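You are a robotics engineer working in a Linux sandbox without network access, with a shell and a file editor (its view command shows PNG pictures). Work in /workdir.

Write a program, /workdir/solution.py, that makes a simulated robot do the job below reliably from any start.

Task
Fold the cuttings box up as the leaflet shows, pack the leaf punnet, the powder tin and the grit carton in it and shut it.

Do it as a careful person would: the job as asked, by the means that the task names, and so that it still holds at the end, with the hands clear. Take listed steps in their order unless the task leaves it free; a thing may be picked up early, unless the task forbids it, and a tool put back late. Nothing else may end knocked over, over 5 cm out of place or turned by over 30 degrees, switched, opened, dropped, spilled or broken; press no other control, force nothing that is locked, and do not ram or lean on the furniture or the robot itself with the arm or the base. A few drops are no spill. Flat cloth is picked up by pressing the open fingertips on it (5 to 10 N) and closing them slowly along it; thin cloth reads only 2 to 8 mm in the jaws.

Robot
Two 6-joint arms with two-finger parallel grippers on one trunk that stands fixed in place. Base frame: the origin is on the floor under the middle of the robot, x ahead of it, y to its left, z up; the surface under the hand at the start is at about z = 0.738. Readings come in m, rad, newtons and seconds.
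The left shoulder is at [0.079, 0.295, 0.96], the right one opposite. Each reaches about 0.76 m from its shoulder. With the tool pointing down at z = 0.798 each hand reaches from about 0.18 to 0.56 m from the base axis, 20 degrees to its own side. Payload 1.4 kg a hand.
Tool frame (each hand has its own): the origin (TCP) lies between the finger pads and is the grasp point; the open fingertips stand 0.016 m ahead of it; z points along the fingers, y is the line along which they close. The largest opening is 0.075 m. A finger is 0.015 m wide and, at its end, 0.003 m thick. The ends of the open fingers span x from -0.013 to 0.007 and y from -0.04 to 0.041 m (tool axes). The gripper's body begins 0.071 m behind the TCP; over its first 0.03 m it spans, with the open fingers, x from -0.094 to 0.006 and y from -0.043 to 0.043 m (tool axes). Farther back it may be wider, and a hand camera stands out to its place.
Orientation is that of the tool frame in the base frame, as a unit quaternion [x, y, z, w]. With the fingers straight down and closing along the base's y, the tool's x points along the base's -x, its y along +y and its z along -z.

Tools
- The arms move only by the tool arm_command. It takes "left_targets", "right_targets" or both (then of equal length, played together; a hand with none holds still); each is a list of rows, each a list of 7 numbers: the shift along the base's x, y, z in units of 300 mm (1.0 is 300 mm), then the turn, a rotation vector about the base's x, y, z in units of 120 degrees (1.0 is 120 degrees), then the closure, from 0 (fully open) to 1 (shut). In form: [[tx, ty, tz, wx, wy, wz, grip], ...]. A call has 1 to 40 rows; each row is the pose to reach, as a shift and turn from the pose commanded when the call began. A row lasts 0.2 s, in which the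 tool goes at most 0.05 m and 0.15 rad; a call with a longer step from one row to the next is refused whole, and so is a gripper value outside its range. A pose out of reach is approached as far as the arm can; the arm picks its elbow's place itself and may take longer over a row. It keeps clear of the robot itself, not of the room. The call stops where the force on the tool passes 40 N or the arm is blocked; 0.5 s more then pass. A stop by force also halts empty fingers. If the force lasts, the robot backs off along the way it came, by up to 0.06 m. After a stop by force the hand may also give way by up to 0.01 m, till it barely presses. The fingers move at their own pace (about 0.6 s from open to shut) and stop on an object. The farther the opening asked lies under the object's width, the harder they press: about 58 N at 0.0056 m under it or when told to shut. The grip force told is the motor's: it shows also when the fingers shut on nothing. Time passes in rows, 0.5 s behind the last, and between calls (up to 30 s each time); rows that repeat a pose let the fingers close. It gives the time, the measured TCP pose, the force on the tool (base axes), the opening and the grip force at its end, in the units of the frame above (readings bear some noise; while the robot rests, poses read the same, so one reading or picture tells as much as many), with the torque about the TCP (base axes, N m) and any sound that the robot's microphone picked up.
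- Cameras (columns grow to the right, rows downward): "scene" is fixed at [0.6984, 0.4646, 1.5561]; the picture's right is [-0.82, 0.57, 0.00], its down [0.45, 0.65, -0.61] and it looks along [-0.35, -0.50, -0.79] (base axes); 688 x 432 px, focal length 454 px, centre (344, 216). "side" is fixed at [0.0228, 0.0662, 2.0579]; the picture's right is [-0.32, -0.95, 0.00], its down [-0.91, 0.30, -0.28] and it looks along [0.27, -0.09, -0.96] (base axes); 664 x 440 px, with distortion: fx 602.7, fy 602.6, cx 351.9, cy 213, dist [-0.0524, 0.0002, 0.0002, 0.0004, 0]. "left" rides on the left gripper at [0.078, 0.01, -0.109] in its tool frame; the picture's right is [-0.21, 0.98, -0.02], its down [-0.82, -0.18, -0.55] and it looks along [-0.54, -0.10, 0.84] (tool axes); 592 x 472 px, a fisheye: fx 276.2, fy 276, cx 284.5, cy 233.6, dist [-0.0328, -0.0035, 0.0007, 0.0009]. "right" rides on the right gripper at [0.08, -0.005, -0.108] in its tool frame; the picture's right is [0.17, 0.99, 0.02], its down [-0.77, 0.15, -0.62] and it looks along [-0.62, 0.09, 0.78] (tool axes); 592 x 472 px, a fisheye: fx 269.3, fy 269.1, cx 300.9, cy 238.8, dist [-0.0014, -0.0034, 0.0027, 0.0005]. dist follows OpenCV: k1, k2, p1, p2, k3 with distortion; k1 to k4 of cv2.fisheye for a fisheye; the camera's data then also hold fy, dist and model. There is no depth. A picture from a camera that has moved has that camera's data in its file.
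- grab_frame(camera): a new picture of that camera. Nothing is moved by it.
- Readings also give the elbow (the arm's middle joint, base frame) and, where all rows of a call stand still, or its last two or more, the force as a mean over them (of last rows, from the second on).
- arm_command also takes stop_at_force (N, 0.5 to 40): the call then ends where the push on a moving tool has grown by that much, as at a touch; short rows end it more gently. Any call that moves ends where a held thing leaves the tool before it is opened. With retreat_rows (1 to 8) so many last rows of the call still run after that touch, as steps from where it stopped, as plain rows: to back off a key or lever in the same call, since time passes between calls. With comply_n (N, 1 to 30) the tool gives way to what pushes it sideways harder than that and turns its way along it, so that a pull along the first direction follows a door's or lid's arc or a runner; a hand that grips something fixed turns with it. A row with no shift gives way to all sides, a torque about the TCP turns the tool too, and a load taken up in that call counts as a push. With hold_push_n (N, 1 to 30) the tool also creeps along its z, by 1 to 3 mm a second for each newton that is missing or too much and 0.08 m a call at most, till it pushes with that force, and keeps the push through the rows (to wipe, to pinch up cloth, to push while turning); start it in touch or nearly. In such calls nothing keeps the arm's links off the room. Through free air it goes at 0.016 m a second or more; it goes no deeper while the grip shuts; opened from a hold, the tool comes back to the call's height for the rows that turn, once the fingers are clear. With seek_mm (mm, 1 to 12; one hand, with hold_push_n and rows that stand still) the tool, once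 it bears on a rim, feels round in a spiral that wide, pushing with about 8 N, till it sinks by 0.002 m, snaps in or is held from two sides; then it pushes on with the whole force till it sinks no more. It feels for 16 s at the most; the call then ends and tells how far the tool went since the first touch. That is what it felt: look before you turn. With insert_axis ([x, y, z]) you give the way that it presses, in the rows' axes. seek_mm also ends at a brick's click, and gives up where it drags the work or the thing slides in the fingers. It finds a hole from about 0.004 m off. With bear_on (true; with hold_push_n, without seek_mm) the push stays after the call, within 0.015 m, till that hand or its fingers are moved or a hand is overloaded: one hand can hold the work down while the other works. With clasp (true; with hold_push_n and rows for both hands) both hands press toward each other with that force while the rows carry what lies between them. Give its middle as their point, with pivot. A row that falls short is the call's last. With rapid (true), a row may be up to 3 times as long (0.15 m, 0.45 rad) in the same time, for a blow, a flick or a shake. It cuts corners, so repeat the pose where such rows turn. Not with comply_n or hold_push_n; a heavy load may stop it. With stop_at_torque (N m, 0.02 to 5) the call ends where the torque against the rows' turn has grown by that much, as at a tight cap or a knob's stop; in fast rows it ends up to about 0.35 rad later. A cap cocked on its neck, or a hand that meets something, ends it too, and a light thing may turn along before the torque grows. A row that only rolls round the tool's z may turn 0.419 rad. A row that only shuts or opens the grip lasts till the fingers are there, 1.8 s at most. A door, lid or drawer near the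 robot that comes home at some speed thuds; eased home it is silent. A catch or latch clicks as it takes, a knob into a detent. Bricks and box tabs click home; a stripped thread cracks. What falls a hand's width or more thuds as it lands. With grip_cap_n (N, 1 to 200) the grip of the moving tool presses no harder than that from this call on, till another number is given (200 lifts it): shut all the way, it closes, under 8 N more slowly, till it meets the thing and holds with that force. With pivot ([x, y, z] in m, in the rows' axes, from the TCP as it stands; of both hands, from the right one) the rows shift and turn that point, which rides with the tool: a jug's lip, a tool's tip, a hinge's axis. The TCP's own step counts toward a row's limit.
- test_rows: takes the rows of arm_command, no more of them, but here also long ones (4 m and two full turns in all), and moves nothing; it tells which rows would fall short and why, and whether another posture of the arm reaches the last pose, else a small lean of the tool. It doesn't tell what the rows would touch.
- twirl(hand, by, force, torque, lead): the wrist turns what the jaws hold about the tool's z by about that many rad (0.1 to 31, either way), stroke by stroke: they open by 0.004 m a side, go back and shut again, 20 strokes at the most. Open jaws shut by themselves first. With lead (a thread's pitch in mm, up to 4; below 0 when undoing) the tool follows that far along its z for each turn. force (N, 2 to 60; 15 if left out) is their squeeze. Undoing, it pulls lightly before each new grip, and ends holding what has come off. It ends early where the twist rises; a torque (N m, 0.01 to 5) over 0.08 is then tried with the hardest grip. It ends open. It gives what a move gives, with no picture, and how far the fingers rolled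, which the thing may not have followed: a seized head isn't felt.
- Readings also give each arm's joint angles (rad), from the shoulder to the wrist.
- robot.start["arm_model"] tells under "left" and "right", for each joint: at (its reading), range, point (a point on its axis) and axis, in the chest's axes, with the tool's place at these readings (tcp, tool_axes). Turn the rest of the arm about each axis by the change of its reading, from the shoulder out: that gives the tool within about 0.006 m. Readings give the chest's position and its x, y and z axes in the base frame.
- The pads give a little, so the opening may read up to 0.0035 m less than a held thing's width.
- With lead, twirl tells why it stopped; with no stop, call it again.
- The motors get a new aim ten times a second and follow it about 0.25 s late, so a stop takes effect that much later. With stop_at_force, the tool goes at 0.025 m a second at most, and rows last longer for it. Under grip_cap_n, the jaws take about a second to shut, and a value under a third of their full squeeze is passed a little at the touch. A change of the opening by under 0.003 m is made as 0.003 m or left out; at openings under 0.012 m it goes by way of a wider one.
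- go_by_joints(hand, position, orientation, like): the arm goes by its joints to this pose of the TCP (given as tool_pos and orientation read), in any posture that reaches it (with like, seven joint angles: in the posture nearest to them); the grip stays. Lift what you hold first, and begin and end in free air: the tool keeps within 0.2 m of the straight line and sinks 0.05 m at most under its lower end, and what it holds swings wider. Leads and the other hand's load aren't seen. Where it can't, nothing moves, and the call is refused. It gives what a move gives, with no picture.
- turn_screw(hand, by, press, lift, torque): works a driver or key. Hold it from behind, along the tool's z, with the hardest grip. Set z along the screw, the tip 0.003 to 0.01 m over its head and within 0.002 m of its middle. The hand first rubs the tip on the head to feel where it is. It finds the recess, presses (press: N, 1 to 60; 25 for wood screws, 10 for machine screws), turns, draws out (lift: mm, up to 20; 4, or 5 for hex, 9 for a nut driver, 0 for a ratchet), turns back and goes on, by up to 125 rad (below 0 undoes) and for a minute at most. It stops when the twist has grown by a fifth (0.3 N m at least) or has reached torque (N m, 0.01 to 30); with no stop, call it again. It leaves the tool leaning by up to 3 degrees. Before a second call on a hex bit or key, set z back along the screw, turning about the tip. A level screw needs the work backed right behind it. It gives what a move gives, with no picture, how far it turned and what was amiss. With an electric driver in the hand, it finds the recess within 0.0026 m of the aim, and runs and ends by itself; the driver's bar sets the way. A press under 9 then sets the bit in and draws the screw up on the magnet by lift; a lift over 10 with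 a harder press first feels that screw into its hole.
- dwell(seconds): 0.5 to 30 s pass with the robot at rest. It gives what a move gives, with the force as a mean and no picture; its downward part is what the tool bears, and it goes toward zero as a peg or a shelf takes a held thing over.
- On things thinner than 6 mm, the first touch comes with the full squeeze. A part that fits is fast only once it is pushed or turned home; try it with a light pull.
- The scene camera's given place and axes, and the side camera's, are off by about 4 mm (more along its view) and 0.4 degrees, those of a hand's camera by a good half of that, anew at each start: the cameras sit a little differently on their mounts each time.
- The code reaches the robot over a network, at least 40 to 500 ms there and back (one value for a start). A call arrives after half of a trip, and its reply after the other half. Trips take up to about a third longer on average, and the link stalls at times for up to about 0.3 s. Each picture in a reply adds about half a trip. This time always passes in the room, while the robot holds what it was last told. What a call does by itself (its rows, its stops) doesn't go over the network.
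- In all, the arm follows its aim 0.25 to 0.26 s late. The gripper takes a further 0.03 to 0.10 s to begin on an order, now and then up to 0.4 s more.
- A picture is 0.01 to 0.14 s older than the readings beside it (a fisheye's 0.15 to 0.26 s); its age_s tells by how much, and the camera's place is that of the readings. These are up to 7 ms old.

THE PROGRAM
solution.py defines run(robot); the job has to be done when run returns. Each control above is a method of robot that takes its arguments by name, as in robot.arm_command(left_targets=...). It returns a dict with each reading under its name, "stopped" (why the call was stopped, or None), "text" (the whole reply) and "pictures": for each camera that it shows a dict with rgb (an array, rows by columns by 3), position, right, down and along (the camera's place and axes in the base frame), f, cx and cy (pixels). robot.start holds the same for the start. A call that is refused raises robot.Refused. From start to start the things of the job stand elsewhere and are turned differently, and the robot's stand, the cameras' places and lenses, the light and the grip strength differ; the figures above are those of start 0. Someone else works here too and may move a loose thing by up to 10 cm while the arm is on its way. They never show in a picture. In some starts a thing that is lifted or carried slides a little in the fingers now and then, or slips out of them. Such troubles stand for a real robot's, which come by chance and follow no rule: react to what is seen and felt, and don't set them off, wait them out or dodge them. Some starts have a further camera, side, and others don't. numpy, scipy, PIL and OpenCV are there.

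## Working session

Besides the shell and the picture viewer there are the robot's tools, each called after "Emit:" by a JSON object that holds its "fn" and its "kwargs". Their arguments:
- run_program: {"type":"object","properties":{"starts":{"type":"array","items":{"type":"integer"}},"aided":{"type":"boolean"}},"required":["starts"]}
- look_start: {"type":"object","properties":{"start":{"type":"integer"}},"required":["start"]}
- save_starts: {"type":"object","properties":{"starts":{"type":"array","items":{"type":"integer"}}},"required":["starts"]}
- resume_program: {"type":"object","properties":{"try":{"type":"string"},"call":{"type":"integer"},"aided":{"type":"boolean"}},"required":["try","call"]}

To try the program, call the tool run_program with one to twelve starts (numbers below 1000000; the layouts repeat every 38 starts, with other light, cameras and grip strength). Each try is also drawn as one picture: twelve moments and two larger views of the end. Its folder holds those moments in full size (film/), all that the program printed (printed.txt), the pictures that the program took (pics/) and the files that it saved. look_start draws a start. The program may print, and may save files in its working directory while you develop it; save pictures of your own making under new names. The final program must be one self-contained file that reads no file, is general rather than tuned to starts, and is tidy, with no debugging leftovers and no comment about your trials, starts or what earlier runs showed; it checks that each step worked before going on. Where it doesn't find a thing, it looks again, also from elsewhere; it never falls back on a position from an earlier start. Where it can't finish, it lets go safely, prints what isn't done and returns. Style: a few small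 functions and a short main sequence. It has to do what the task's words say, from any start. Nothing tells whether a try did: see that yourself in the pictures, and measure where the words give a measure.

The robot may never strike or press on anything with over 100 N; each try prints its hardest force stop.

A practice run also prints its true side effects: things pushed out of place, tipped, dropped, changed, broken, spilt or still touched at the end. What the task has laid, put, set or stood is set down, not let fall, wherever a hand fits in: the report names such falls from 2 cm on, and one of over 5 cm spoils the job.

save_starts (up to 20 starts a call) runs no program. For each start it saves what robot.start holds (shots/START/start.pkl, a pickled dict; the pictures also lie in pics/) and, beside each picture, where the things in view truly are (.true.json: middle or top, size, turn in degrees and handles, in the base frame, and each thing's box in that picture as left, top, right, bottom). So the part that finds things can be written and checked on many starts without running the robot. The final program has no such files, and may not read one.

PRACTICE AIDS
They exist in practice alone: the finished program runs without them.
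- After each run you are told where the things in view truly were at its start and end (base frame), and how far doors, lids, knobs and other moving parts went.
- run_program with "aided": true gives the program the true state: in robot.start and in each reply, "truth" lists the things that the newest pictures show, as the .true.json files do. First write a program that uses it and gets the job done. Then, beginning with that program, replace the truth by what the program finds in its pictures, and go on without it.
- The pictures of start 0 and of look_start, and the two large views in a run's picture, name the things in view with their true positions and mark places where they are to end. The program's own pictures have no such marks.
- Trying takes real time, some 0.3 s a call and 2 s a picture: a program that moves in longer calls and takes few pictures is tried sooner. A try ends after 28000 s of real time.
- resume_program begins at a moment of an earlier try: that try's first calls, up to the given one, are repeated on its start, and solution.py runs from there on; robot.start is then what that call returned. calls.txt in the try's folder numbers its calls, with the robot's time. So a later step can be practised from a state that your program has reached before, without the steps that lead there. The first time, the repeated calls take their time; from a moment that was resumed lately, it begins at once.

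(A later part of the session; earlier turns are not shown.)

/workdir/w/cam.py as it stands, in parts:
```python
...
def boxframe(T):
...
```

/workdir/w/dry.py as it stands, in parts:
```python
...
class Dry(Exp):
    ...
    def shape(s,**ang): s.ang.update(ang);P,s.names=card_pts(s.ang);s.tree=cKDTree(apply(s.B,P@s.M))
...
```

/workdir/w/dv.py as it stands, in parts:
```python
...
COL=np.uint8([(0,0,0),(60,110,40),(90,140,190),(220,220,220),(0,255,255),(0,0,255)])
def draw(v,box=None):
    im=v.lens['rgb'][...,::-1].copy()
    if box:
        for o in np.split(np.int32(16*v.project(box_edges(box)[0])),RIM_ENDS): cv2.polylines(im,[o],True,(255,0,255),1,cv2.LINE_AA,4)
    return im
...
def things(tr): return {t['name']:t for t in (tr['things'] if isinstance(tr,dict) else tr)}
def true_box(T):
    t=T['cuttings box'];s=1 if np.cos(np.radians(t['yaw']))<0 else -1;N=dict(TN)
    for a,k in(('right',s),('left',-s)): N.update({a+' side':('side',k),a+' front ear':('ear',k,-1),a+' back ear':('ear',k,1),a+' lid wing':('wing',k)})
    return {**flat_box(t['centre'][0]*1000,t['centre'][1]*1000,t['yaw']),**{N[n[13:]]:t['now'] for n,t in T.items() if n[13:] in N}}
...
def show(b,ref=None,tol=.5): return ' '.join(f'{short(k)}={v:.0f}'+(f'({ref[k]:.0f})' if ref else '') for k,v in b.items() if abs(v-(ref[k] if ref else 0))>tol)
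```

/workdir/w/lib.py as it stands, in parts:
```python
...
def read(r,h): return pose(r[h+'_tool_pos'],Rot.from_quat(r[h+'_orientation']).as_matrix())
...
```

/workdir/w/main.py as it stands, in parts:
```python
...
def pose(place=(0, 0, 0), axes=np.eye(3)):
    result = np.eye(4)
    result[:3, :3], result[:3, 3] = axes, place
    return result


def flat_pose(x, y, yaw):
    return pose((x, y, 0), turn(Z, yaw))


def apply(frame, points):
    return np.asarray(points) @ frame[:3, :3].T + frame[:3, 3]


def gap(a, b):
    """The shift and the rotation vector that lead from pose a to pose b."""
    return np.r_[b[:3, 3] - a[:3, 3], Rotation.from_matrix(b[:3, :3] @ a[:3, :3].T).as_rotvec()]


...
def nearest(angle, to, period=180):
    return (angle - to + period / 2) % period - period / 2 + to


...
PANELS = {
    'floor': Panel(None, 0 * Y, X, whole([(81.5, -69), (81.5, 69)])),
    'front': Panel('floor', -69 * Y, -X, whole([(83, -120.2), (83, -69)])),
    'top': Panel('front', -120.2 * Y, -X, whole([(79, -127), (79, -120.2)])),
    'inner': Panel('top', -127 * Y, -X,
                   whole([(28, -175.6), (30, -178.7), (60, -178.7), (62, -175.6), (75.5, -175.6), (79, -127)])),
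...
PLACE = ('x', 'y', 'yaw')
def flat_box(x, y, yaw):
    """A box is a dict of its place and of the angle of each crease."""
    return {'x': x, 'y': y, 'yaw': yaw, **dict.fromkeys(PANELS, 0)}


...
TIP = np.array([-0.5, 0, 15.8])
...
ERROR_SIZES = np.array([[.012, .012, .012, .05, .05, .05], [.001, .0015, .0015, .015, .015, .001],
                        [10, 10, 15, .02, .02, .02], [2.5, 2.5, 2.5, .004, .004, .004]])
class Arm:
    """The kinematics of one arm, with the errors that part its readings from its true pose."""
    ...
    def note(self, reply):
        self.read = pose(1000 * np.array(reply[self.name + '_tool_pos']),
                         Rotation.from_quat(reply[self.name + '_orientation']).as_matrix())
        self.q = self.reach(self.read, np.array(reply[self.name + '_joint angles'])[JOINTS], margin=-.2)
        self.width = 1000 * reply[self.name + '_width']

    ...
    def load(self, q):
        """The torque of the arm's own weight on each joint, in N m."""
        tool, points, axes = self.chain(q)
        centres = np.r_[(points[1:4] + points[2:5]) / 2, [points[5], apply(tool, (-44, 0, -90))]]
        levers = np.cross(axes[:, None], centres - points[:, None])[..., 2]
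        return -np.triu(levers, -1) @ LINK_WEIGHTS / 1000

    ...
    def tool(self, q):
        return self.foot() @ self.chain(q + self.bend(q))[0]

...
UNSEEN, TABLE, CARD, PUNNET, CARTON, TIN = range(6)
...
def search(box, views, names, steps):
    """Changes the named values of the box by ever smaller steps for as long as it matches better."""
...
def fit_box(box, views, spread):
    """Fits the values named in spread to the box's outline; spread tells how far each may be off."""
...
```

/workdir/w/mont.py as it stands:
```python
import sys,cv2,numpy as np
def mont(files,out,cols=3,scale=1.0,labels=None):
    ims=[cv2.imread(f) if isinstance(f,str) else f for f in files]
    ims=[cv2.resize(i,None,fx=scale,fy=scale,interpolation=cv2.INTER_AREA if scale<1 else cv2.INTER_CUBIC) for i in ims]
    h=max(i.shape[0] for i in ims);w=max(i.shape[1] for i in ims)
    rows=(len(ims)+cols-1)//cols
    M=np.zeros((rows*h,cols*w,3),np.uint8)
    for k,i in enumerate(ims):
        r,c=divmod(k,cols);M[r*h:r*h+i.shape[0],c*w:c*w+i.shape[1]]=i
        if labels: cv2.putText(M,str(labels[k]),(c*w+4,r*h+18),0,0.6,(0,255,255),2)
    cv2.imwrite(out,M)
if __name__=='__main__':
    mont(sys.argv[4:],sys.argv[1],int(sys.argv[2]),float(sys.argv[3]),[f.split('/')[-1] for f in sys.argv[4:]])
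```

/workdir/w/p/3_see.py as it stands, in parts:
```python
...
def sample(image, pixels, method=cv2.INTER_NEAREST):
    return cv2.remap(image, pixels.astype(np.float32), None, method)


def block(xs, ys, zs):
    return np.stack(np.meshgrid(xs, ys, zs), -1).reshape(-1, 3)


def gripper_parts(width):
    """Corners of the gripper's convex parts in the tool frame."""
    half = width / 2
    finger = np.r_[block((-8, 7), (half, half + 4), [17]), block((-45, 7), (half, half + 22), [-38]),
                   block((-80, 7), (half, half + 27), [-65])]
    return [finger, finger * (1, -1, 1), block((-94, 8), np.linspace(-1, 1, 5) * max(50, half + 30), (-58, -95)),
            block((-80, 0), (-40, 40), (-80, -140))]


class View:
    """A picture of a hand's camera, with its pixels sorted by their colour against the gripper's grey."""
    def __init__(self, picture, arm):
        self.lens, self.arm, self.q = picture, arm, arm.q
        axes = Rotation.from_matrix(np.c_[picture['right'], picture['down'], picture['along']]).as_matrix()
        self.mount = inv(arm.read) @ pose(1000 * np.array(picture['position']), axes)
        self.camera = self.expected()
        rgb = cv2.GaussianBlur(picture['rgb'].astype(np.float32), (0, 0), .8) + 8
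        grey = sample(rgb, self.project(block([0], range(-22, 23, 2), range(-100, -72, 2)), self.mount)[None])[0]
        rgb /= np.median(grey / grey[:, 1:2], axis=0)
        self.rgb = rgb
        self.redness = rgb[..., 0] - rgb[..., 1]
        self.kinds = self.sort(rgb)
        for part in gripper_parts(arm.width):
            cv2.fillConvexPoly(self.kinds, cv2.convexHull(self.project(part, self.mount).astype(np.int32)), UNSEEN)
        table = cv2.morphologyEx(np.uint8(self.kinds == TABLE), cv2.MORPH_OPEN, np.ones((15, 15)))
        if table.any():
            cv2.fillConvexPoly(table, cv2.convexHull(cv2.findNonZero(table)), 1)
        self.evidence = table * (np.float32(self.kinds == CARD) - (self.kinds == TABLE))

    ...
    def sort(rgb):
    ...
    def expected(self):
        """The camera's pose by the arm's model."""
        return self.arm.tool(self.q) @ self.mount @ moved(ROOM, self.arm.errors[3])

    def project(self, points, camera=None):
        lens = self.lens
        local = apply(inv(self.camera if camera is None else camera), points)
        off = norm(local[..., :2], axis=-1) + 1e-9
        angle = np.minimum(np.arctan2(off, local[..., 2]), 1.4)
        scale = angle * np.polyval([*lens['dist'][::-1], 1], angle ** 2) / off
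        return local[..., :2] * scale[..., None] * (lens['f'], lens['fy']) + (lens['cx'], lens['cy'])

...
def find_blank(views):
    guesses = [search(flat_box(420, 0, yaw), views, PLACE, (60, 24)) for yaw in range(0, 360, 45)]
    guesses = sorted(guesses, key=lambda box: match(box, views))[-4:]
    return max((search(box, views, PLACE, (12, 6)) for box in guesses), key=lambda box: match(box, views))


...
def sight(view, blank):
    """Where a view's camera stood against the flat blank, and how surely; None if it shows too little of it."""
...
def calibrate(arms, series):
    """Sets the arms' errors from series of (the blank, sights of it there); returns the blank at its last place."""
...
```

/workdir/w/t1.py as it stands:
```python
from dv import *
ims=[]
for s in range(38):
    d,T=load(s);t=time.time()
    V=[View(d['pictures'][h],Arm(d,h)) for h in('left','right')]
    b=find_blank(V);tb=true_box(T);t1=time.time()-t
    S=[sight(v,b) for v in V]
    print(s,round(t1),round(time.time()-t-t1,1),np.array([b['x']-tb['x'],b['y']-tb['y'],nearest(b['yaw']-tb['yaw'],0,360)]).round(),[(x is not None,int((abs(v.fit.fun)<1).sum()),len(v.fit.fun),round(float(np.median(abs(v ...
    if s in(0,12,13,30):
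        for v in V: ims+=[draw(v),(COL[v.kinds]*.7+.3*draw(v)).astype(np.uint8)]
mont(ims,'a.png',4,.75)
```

View /workdir/w/a.png

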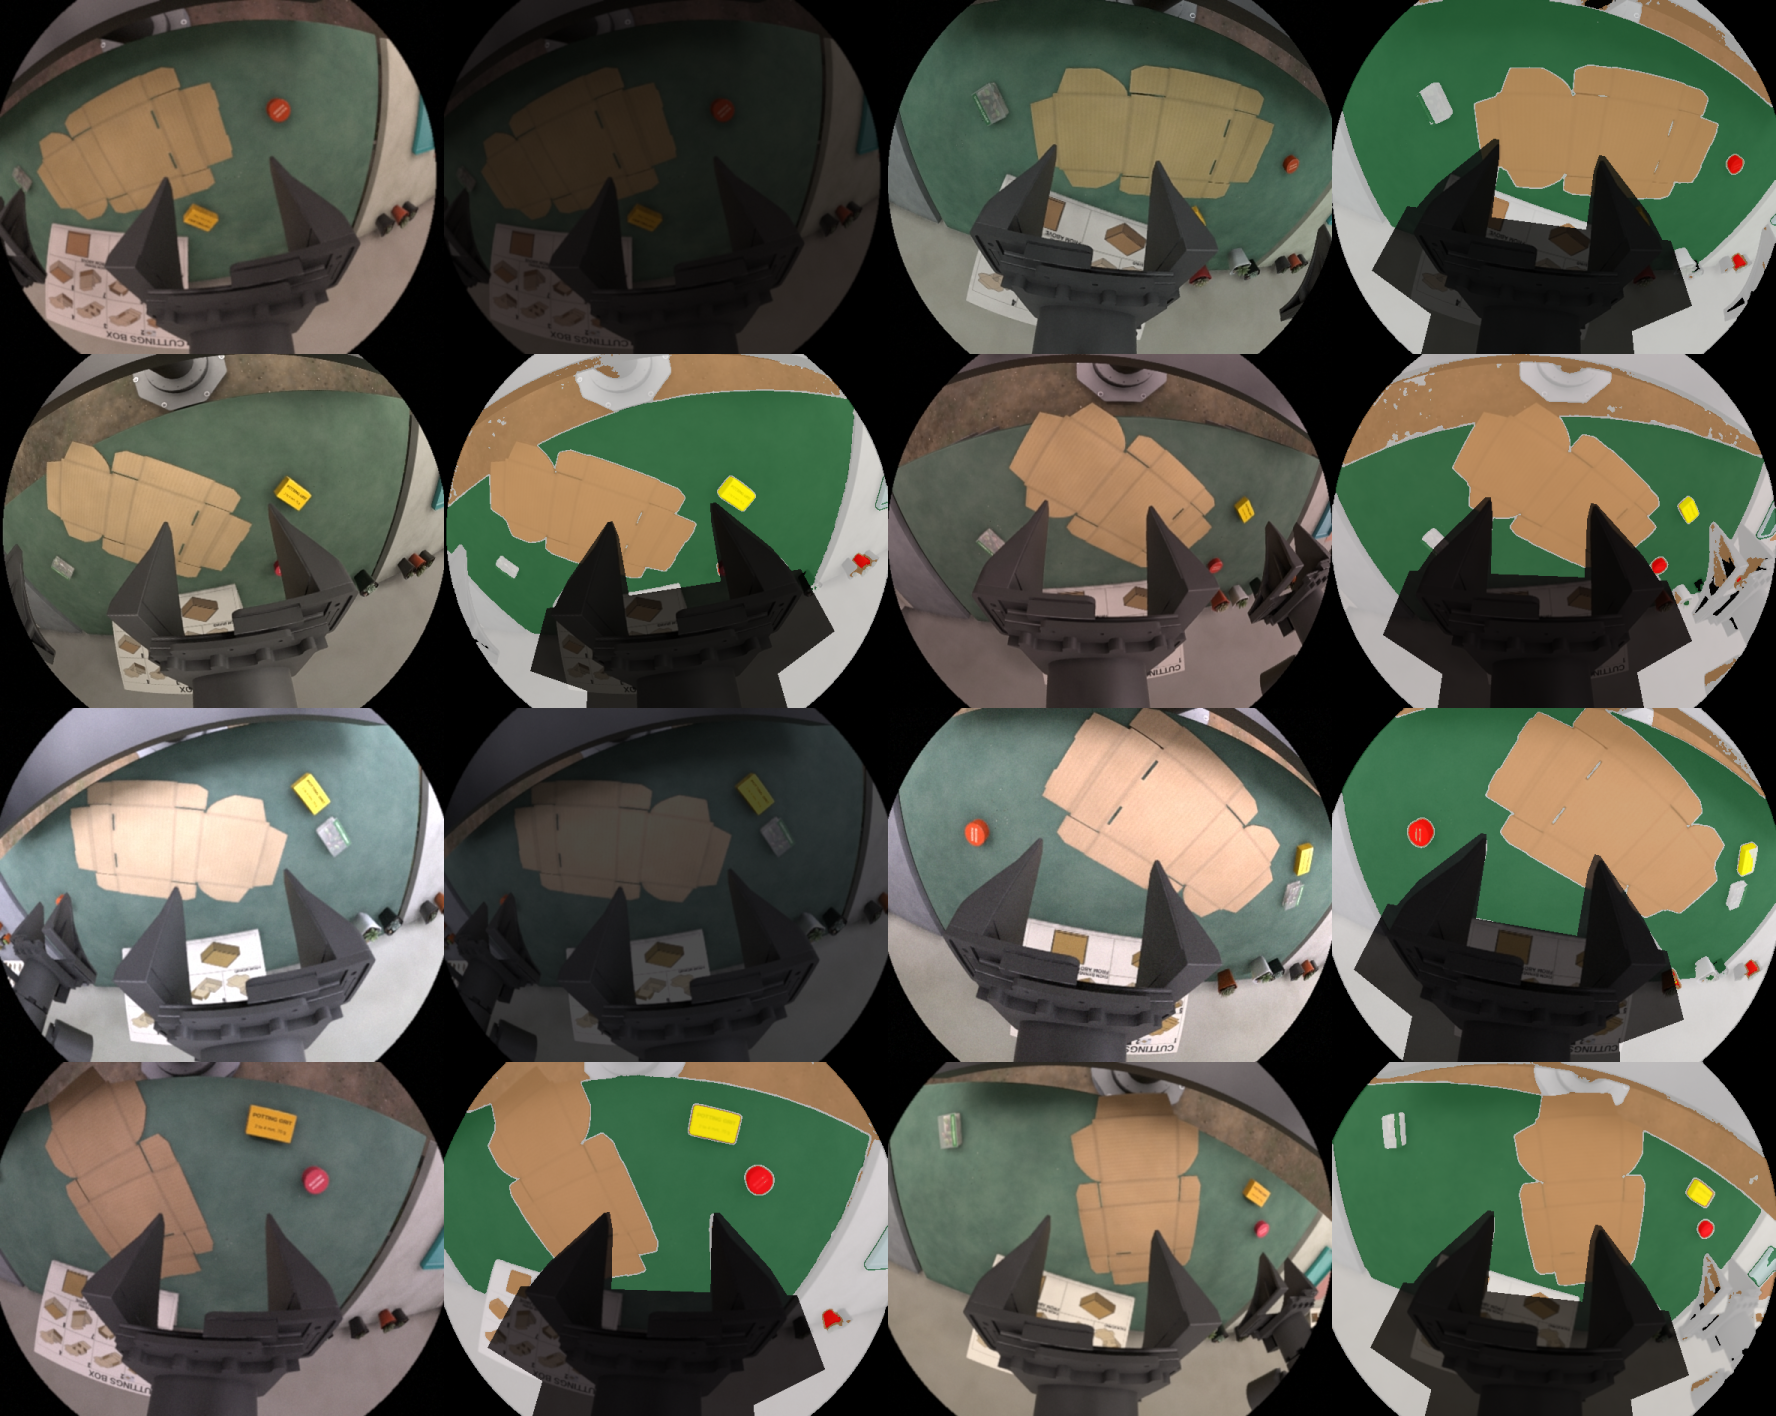

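```bash
cd /workdir; python - <<'E'
import re
f='w/p/3_see.py';s=open(f).read()
s=s.replace("""        rgb = cv2.GaussianBlur(picture['rgb'].astype(np.float32), (0, 0), .8) + 8
        grey = sample(rgb, self.project(block([0], range(-22, 23, 2), range(-100, -72, 2)), self.mount)[None])[0]
        rgb /= np.median(grey / grey[:, 1:2], axis=0)
""","""        rgb = cv2.GaussianBlur(picture['rgb'].astype(np.float32), (0, 0), .8)
        grey = sample(rgb, self.project(block([0], range(-22, 23, 2), range(-90, -70, 2)), self.mount)[None])[0] + 8
        rgb = (rgb + 8) / np.median(grey / grey[:, 1:2], axis=0)
""").replace("(-58, -95)","(-64, -95)")
open(f,'w').write(s)
E
./mk; cd w; python t1.py | grep -E "False|[0-9]{2}\.\]"; cat > t2.py <<'E'
from dv import *
import main
bad=[];RES=[]
for s in(0,8,23):
    L=pickle.load(open(f'/workdir/runs/004_start{s}/log.pkl','rb'));d,T=load(s);tb=true_box(T);c,R=boxframe(T)
    A={h:Arm(L['start'],h) for h in('left','right')};V=[]
    for e in L['log']: A[e['cam']].note(e['r']);V.append(View(e['pic'],A[e['cam']]))
    t=time.time();b=find_blank(V[::5]);S=[sight(v,b) for v in V];bad+=[(v,b) for v,x in zip(V,S) if x is None];S=[x for x in S if x]
    b=calibrate(list(A.values()),[(b,S)]);B=flat_pose(*map(b.get,PLACE))
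    r=np.array([gap(B@x.camera,x.view.expected()) for x in S])
    tip=np.array([(B@x.camera@inv(x.view.mount)@pose(TIP)-x.view.expected()@inv(x.view.mount)@pose(TIP))[:3,3] for x in S])
    print(s,len(S),round(time.time()-t,1),'chi',calibrate.rest[48:].reshape(-1,6).std(0),'med',np.median(abs(r),0)*[1,1,1,57,57,57],'tip',np.median(abs(tip),0),'px',np.mean([np.mean(np.minimum(abs(x.view.fit.fun),1)) for x in S]).round(3))
    for h,a in A.items():
        print((a.errors/ERROR_SIZES).ravel().round(1))
        new=a.errors.copy();old=np.load(f'cal_{s}_{h}.npy');old=np.array([old[0],old[3],old[1]*[1e3,1e3,1e3,1,1,1],old[2]*[1e3,1e3,1e3,1,1,1]])
        Q=[x.view.q for x in S if x.view.arm is a];p1=np.array([apply(inv(B)@a.tool(q),TIP) for q in Q]);a.errors=old
        p0=np.array([apply(inv(pose(c*1000-739.5*Z,R))@a.tool(q),TIP) for q in Q]);a.errors=new
        print('  vs old',(p1-p0).mean(0),(p1-p0).std(0))
    pickle.dump(({h:a.errors for h,a in A.items()},B@inv(pose(c*1000-1.5*Z,R))),open(f'newcal{s}.pkl','wb'))
mont([im for v,b in bad[:6] for im in(draw(v,b),COL[v.kinds])],'a.png',4,.6)
E
python t2.py
```

```text
0 44 9.6 chi [0.87 0.78 0.88 0.71 1.41 0.67] med [0.5  0.37 0.3  0.07 0.08 0.09] tip [0.46 0.34 0.23] px 0.248
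[-0.  -0.6  0.4  1.4  1.1  0.5  0.   0.8  0.6  0.7  0.8  0.   0.4 -0.2 -0.5 -0.3 -0.8  0.1  0.5 -0.4 -1.4 -0.4  0.7  0.2]
  vs old [-0.   -0.11 -0.87] [0.12 0.17 0.08]
[ 0.2  0.2  0.4  0.1 -0.1  0.2  0.   0.8  0.1  0.8  1.3  0.  -0.4  0.2 -0.2 -0.  -1.   0.4 -0.2 -0.4 -1.3 -1.1  0.1  0.2]
  vs old [-0.04 -0.09 -0.78] [0.06 0.06 0.08]
8 44 9.6 chi [0.54 0.69 0.74 0.61 0.8  0.8 ] med [0.41 0.39 0.22 0.05 0.06 0.11] tip [0.37 0.38 0.24] px 0.24
[ 0.3 -0.1  1.3 -0.8  0.   0.3  0.   0.8  0.3  0.7  0.9  0.  -0.6 -0.   0.1 -0.  -1.1 -0.4  0.   1.1  0.3 -0.9 -0.3 -0.2]
  vs old [-0.02  0.21 -0.22] [0.06 0.12 0.12]
[-0.2 -0.2  1.4  0.8  0.  -0.4 -0.   0.8  0.6  0.8  1.6  0.   0.6  0.  -0.1 -0.2 -1.1 -0.3 -0.2  1.2  1.3 -1.1  0.4  0.3]
  vs old [0.05 0.07 0.07] [0.19 0.16 0.12]
23 44 9.3 chi [0.7  0.59 0.77 0.62 0.72 0.61] med [0.52 0.4  0.25 0.05 0.08 0.07] tip [0.42 0.35 0.23] px 0.238
[-0.2  0.3  0.1  0.  -0.3  0.8  0.   0.7  0.3  0.7  0.9  0.   0.2  0.1  0.2 -0.  -0.9  0.3  0.9  0.8 -0.7 -0.5 -0.1 -0.4]
  vs old [-0.02  0.14 -0.53] [0.09 0.09 0.08]
[-0.   0.2  0.4 -0.6 -0.4 -0.7 -0.   0.9  0.2  0.7  1.3  0.  -0.2 -0.1  0.3 -0.  -1.2 -0.1 -0.5  0.7 -1.7 -0.5  0.5  0.4]
  vs old [-0.08 -0.06 -0.41] [0.08 0.08 0.08]Traceback (most recent call last):
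  File "/workdir/w/t2.py", line 20, in <module>
    mont([im for v,b in bad[:6] for im in(draw(v,b),COL[v.kinds])],'a.png',4,.6)
    ~~~~^^^^^^^^^^^^^^^^^^^^^^^^^^^^^^^^^^^^^^^^^^^^^^^^^^^^^^^^^^^^^^^^^^^^^^^^
  File "/workdir/w/mont.py", line 5, in mont
    h=max(i.shape[0] for i in ims);w=max(i.shape[1] for i in ims)
ValueError: max() iterable argument is empty
```

View /workdir/w/a.png

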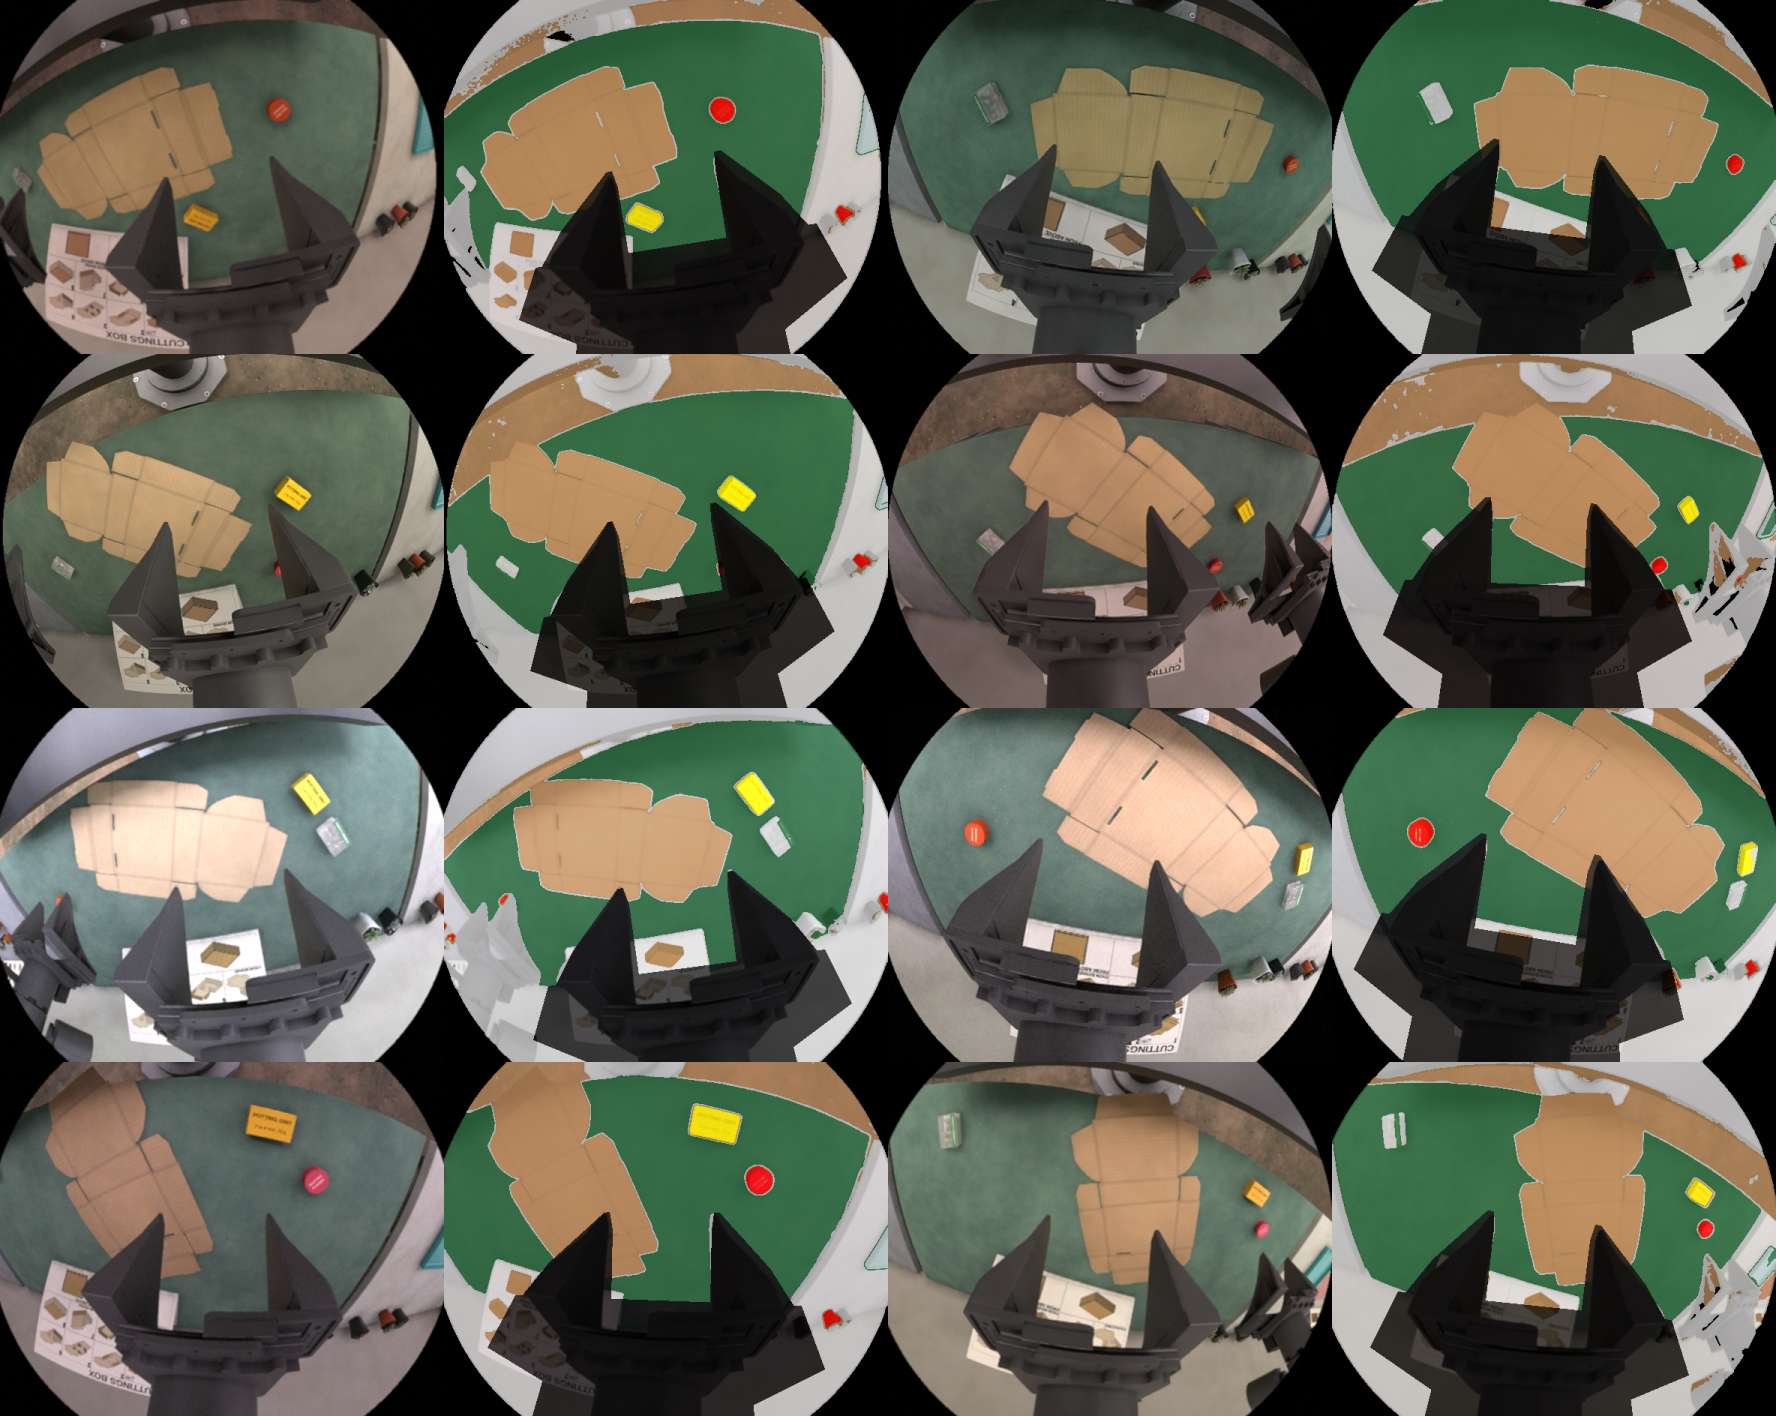

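```bash
cd /workdir; cd w; cat > t3.py <<'E'
from dv import *
rng=np.random.default_rng(0);ims=[]
for r,s,ns in(('037',8,(64,65)),('037',8,(85,86)),('037',23,(85,86)),('042',8,(120,121)),('046',8,(146,147)),('047',8,(196,197)),('050',8,(223,224)),('056',8,(251,252)),('056',8,(272,273))):
    L=pickle.load(open(f'../runs/{r}_start{s}/log.pkl','rb'));d,T=load(s);E,M=pickle.load(open(f'newcal{s}.pkl','rb'));V=[]
    for e in L['log']:
        if e['n']<=ns[-1]: T.update(things(e['truth']))
        if e['n'] in ns:
            a=Arm(d,e['cam']);a.errors=E[a.name];a.note(e['r']);V.append(View(e['pic'],a))
    tb=true_box(T);p=apply(M,np.array(T['cuttings box']['centre'])*1000);tb.update(x=p[0],y=p[1],yaw=tb['yaw']+np.degrees(np.arctan2(M[1,0],M[0,0])))
    sp={'x':5,'y':5,'yaw':2,**{k:4 for k in PANELS if k!='floor'}}
    for k in range(3):
        b={n:v+rng.normal()*sp.get(n,0)*(1.5 if n in PLACE else .7*(v>20)) for n,v in tb.items()}
        t=time.time();b=search(b,V,PLACE,(12,6,3));b,n=fit_box(b,V,sp)
        print(r,s,n,round(time.time()-t,1),np.array([b[k]-tb[k] for k in PLACE]),show(b,tb,2))
    ims+=[draw(v,b) for v in V]
mont(ims[2:4]+ims[6:10]+ims[12:],'a.png',4,.75)
E
python t3.py
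```

```text
037 8 670 0.2 [0.46 0.66 0.36] 
037 8 671 0.2 [0.46 0.67 0.37] 
037 8 672 0.2 [0.46 0.7  0.36] 
037 8 650 0.2 [-0.25  1.16 -0.44] ear+-=81(84) ear++=6(-1) ear--=77(83) ear-+=27(-9)
037 8 647 0.2 [-0.27  1.14 -0.44] ear+-=80(84) ear++=6(-1) ear-+=27(-9)
037 8 658 0.2 [-0.24  1.17 -0.44] ear+-=82(84) ear++=6(-1) ear--=80(83) ear-+=27(-9)
037 23 621 0.2 [-0.61  0.06 -0.39] ear+-=73(84) ear++=2(-4) ear--=79(83) ear-+=28(-8)
037 23 608 0.2 [-0.65  0.04 -0.39] ear+-=79(84) ear++=2(-4) ear--=81(83) ear-+=25(-8)
037 23 589 0.3 [-0.67  0.01 -0.39] ear+-=72(84) ear++=1(-4) ear--=77(83) ear-+=28(-8)
042 8 325 0.2 [ 1.28 -0.51 -0.63] top=38(42) inner=23(17) back=-3(0) lid=5(-0) flap=-5(0) wing+=-3(0) side-=88(86) ear--=87(84)
042 8 324 0.2 [ 1.27 -0.21 -0.62] top=39(42) inner=22(17) back=-3(0) lid=5(-0) flap=-4(0) ear+-=80(84) ear++=87(84) wing+=-3(0) side-=88(86) ear--=89(84)
042 8 327 0.2 [ 1.16 -0.   -0.61] top=40(42) inner=19(17) back=-3(0) lid=5(-0) flap=-4(0) ear+-=88(84) wing+=-3(0) side-=88(86)
046 8 711 0.2 [-2.1   0.69 -0.81] x=369(372) top=65(80) flap=-2(0) side+=92(90) ear+-=85(90) side-=88(90) ear--=82(90) ear-+=87(84)
046 8 722 0.2 [-1.77  0.78 -0.74] top=65(80) inner=103(99) ear+-=85(90) ear--=82(90)
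046 8 684 0.2 [-0.82  0.78 -0.51] top=64(80) ear+-=83(90) ear--=87(90) ear-+=80(84)
047 8 723 0.2 [-3.13  0.04 -0.17] x=369(373) top=66(80) side+=93(90) ear+-=88(90) side-=87(90) ear--=83(90) ear-+=81(84)
047 8 726 0.2 [-1.89  0.08  0.13] top=63(80) inner=97(99) ear+-=85(90) ear++=86(84) wing+=99(95) ear--=82(90)
047 8 723 0.2 [-1.71  0.11  0.17] top=64(80) inner=103(99) ear+-=85(90) ear++=80(84) wing+=100(95) ear--=83(90) ear-+=81(84)
050 8 646 0.2 [-1.33  0.37  0.16] top=64(80) side-=100(90) ear--=44(0) ear-+=80(84)
050 8 651 0.2 [-1.25  0.51  0.18] top=67(80) inner=104(99) ear+-=85(90) ear++=88(84) wing+=103(95) side-=104(90) ear--=33(0) ear-+=86(84)
050 8 645 0.2 [-1.44  0.37  0.13] top=65(80) wing+=104(95) side-=103(90) ear--=38(0) ear-+=86(84)
056 8 514 0.2 [-1.46 -0.37  0.61] inner=96(99) ear+-=14(-0) ear++=94(90)
056 8 539 0.2 [-1.5  -0.31  0.61] inner=95(99) ear+-=12(-0) ear++=84(90) side-=83(89) ear-+=87(90) wing-=87(96)
056 8 497 0.3 [-1.46 -0.34  0.65] inner=95(99) ear+-=15(-0) ear++=85(90) side-=83(89) ear-+=95(90) wing-=92(96)
056 8 567 0.3 [-3.78  1.05 -0.03] x=369(373) back=86(88) flap=90(87) side+=94(90) ear+-=95(90) ear++=93(89) wing+=93(90) side-=104(90) ear--=36(0) ear-+=97(90)
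056 8 519 0.3 [-0.01  1.12 -0.16] top=63(80) inner=97(99) back=86(88) flap=89(87) ear+-=83(90) ear++=81(89) wing+=93(90) side-=99(90) ear--=49(0)
056 8 592 0.2 [-0.1   1.06 -0.18] top=64(80) back=86(88) ear+-=84(90) ear++=81(89) wing+=95(90) side-=81(90) ear-+=85(90) wing-=93(96)
```

View /workdir/w/a.png

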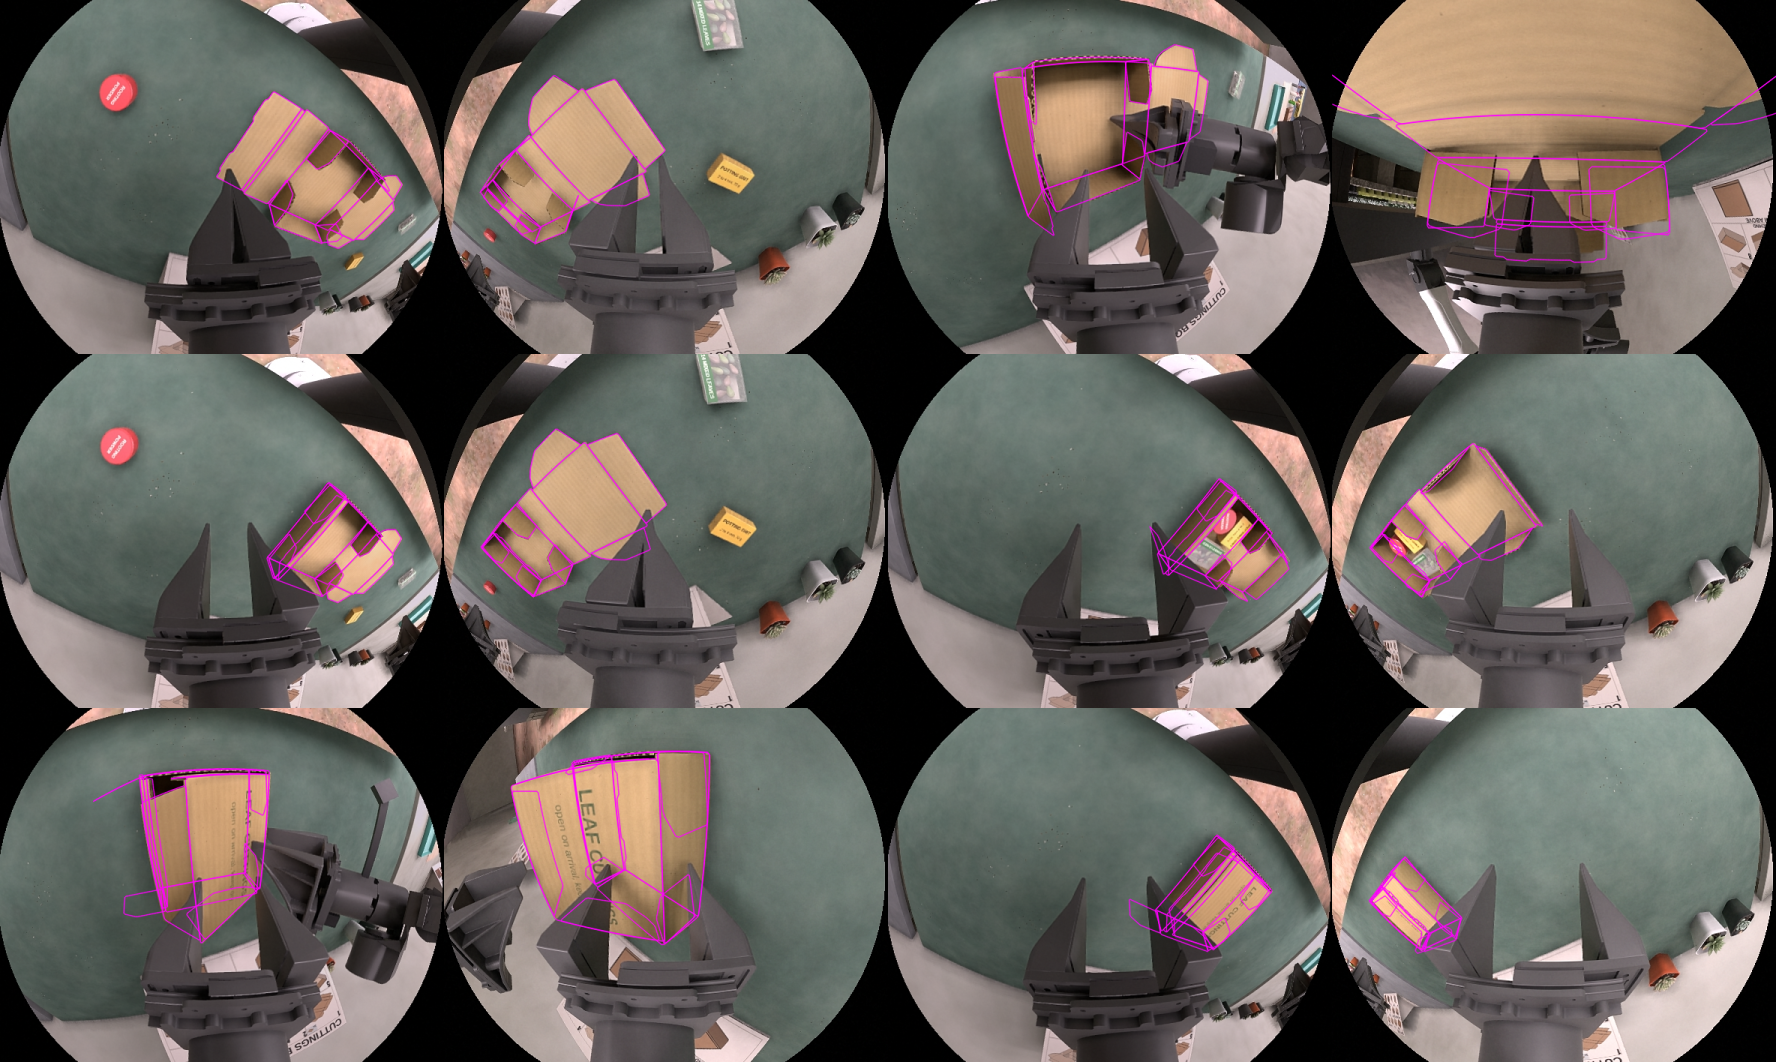

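```bash
cd /workdir; cat > w/p/4_things.py <<'E'
# ---------------------------------------------------------------- the table and the things on it

Thing = namedtuple('Thing', 'place heading length width')
NAMES = {PUNNET: 'leaf punnet', CARTON: 'grit carton', TIN: 'powder tin'}
USUAL_SIZES = {PUNNET: (70, 50), CARTON: (65, 42), TIN: (45, 45)}
THING_HEIGHT = 21
CELL = 2
GRID = np.stack(np.meshgrid(range(100, 800, CELL), range(-720, 720, CELL), [0], indexing='ij'), -1)[:, :, 0]


def cells(points):
    return np.int32((np.asarray(points) - GRID[0, 0])[..., :2] / CELL + .5)


def disc(diameter):
    return cv2.getStructuringElement(cv2.MORPH_ELLIPSE, (diameter // CELL | 1,) * 2)


def clearance(free):
    return CELL * cv2.distanceTransform(np.uint8(free), cv2.DIST_L2, 5)


def top_view(views, height):
    """What the views show at each cell of GRID at this height; near views count most."""
    points, votes = GRID + height * Z, np.zeros(GRID.shape[:2] + (TIN + 1,))
    for view in views:
        weights = norm(points - view.camera[:3, 3], axis=-1, keepdims=True) ** -6
        votes += weights * (sample(view.kinds, view.project(points))[..., None] == range(TIN + 1))
    votes[..., UNSEEN] = 0
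    return votes.argmax(-1)


def find_things(views):
    """The best blob for each kind of thing: of its colour and size, and with table or card all round it."""
    tops, feet = top_view(views, THING_HEIGHT), top_view(views, THING_HEIGHT / 3)
    found = {}
    for kind, usual in USUAL_SIZES.items():
        mask = np.uint8((tops == kind) & (feet != TABLE))
        for operation, size in ((cv2.MORPH_CLOSE, 10), (cv2.MORPH_OPEN, 18)):
            mask = cv2.morphologyEx(mask, operation, disc(size))
        count, blobs = cv2.connectedComponents(mask)
        least = .75
        for blob in (np.uint8(blobs == i) for i in range(1, count)):
            middle, size, heading = cv2.minAreaRect(np.float32(GRID[blob > 0][:, :2]))
            length, width = np.sort(size)[::-1] + CELL
            around = tops[cv2.dilate(blob, disc(30)) > cv2.dilate(blob, disc(20))]
            doubt = abs(np.log(np.divide((length, width), usual))).sum() + 1 - np.isin(around, (TABLE, CARD)).mean()
            find_things.all.append((kind, middle, round(length), round(width), round(doubt, 2)))
            if doubt < least:
                least, found[kind] = doubt, Thing(np.r_[middle, 0], heading + 90 * (size[0] < size[1]), length, width)
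    return found


find_things.all = []
E
./mk; cd w; cat > t4.py <<'E'
from dv import *
import sys
ims=[]
for s in range(38):
    d,T=load(s);c,R=boxframe(T);tb=flat_box(c[0]*1e3,c[1]*1e3,np.degrees(np.arctan2(R[1,0],R[0,0])))
    V=[View(d['pictures'][h],Arm(d,h)) for h in('left','right')]
    for v in V: x=sight(v,tb);v.camera=flat_pose(*map(tb.get,PLACE))@x.camera
    find_things.all=[];F=find_things(V);o=[]
    for k,n in NAMES.items():
        t=T[n];f=F.get(k)
        o.append('   none   ' if f is None else str(np.r_[f.place[:2]-np.array(t['centre'][:2])*1e3,nearest(f.heading-t.get('yaw',0),0)*(k!=TIN),f.length-t['size'][0]*1e3,f.width-t['size'][1]*1e3].round().astype(int))+str([float(x) for x in sorted(a[-1] for a in find_things.all if a[0]==k and a[-1]<1.1)]))
    print(s,*[x.replace('  ',' ').replace('[ ','[') for x in o])
    im=COL[top_view(V,0)]
    for x in(230,530): im[cells((x,0,0))[0]]=(255,0,0)
    for n in NAMES.values(): cv2.circle(im,cells(np.array(T[n]['centre'])*1e3)[::-1].tolist(),3,(255,0,255),-1)
    ims.append(im[::-1,::-1])
mont(ims,'a.png',6,.45,list(range(38)))
E
python t4.py
```

```text
0 [-3  9  1  3 -10][0.27, 1.03] [-6 1 1 10 14][0.57] [-2 -3 0 3 0][0.06]
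1   none   [-7 -6 6 13 6][0.52] [-6 4 0 2 2][0.05]
2 [-2 -1 1 5 0][0.26, 0.85, 1.08] [-5 4 -1 4 10][0.42] [-1 3 0 7 2][0.1]
3 [5  7  2  2 -20][0.57] [-7 -6 -5 4 15][0.42] [-5 7 0 18 1][0.49]
4 [-3  7  1  3 -13][0.36] [-15  3 82  5  5][0.53] [-2 5 0 6 -1][0.15]
5 [-5 -5 -1 1 -8][0.33, 0.96, 1.03] [-2 12 -1 -1 5][0.24] [0 1 0 4 2][0.08]
6 [-8 -3 -6 9 -9][0.53] [-1 -5 0 6 2][0.17] [1 1 0 4 1][0.16]
7 [11  4  7  8 -14][0.55] [-4 -7 0 6 6][0.23] [-6 1 0 9 2][0.25]
8 [3 11  0  1 -22][0.65, 0.96] [-5 -7 1 6 4][0.33] [-2 5 0 15 2][0.55]
9 [7 -5 -1 6 -9][0.34, 0.77] [-7 5 1 7 18][0.68] [-1 -1 0 3 -1][0.09]
10 [-8  0 -1  3 -12][0.34] [-4 -5 0 3 11][0.31] [-2 -3 0 4 2][0.17]
11 [6 -4 -1 5 -9][0.34, 0.44, 0.89, 1.09]   none   [-3 -5 0 9 2][0.4]
12 [-8 12 -4 4 0][0.36, 0.74, 0.96] [-3 -2 0 10 8][0.26] [-6 -2 0 12 4][0.6]
13 [6 -9 -1  6 -10][0.34] [2 -5 1 7 4][0.29] [-5 2 0 8 1][0.34]
14 [-8 9 0 3 -7][0.28, 0.97] [-1 -4 0 0 2][0.17] [-3 -5 0 7 -2][0.28]
15 [10  8 -4  5 -19][0.62] [2 6 1 8 10][0.37] [0 -2 0 2 2][0.04]
16 [5 -4  1  1 -14][0.34] [-6 7 0 13 13][0.67] [-2 -3 0 4 0][0.09]
17 [0 1 2 1 3][0.19] [0 -1 1 6 8][0.23] [-4 0 0 7 2][0.37]
18 [-5  5  2  3 -11][0.4, 1.02] [-3 5 -1 11 6][0.31] [-1 -2 0 1 0][0.06]
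19 [-5 -4 -1  2 -11][0.28, 0.67, 0.95]   none   [-4 5 0 9 1][0.25]
20 [2 13 -4 5 2][0.09, 0.16, 0.98, 1.07] [-7 0 3 4 13][0.47] [-3 -2 0 5 1][0.2]
21 [-7  0 -1  3 -10][0.27, 0.89] [-2 4 0 1 6][0.2] [1 0 0 0 -2][0.17]
22 [2 -2 0 1 -4][0.21] [0 5 0 9 8][0.22] [-3 -1 0 3 -1][0.09]
23 [3  6  0  4 -13][0.41] [-2 4 1 5 10][0.36] [-2 -1 0 6 0][0.25]
24 [-5 -2  0  7 -11][0.47] [0 -2 0 6 4][0.14] [-4 1 0 12 1][0.25]
25 [-9 0 5 13 -8][0.46, 0.75] [-2 -2 -1 7 5][0.11] [-8 11 0 13 4][0.56]
26   none   [-3 -7 -9 12 12][0.65] [-4 -8 0 18 0][0.49]
27 [-2 -9  0  3 -16][0.45] [0 -3 -1 3 3][0.13] [-2 -3 0 4 0][0.09]
28 [-109 -394 -13  2  1][0.15, 0.32, 0.38, 0.71, 0.78, 0.86, 0.94, 1.02, 1.06]   none   [-8 -8 0 18 4][0.56]
29 [3 -10  0  3 -6][0.23] [0 8 0 4 12][0.6] [-6 -1 0 3 -1][0.23]
30   none   [0 -1 -1 3 3][0.16] [-2 -2 0 2 2][0.04]
31 [-5  3  1  4 -12][0.51, 1.01, 1.09] [0 -3 -1 6 5][0.24] [-5 4 0 15 2][0.44]
32 [1 8 0 4 -7][0.22] [-5 2 -1 11 4][0.39]   none  
33 [-6 -6 3 4 -5][0.2, 0.48] [-6 -3 1 5 11][0.36] [2 4 0 4 0][0.21]
34 [-4 8 0 5 -3][0.32, 0.8, 0.93] [-5 -5 -1 5 10][0.42] [-8 -7 0 9 -1][0.35]
35 [-142 305 -73 -15  1][0.51, 0.56] [1 -7 0 4 0][0.22] [-1 0 0 4 -2][0.19]
36 [-6 -7 -2 4 -9][0.35, 0.87] [-3 -1 0 2 2][0.25] [-2 4 0 7 0][0.15]
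37 [1 -6 1 2 -8][0.26] [-7 -3 -3 9 4][0.24] [-1 6 0 10 1][0.25]
```

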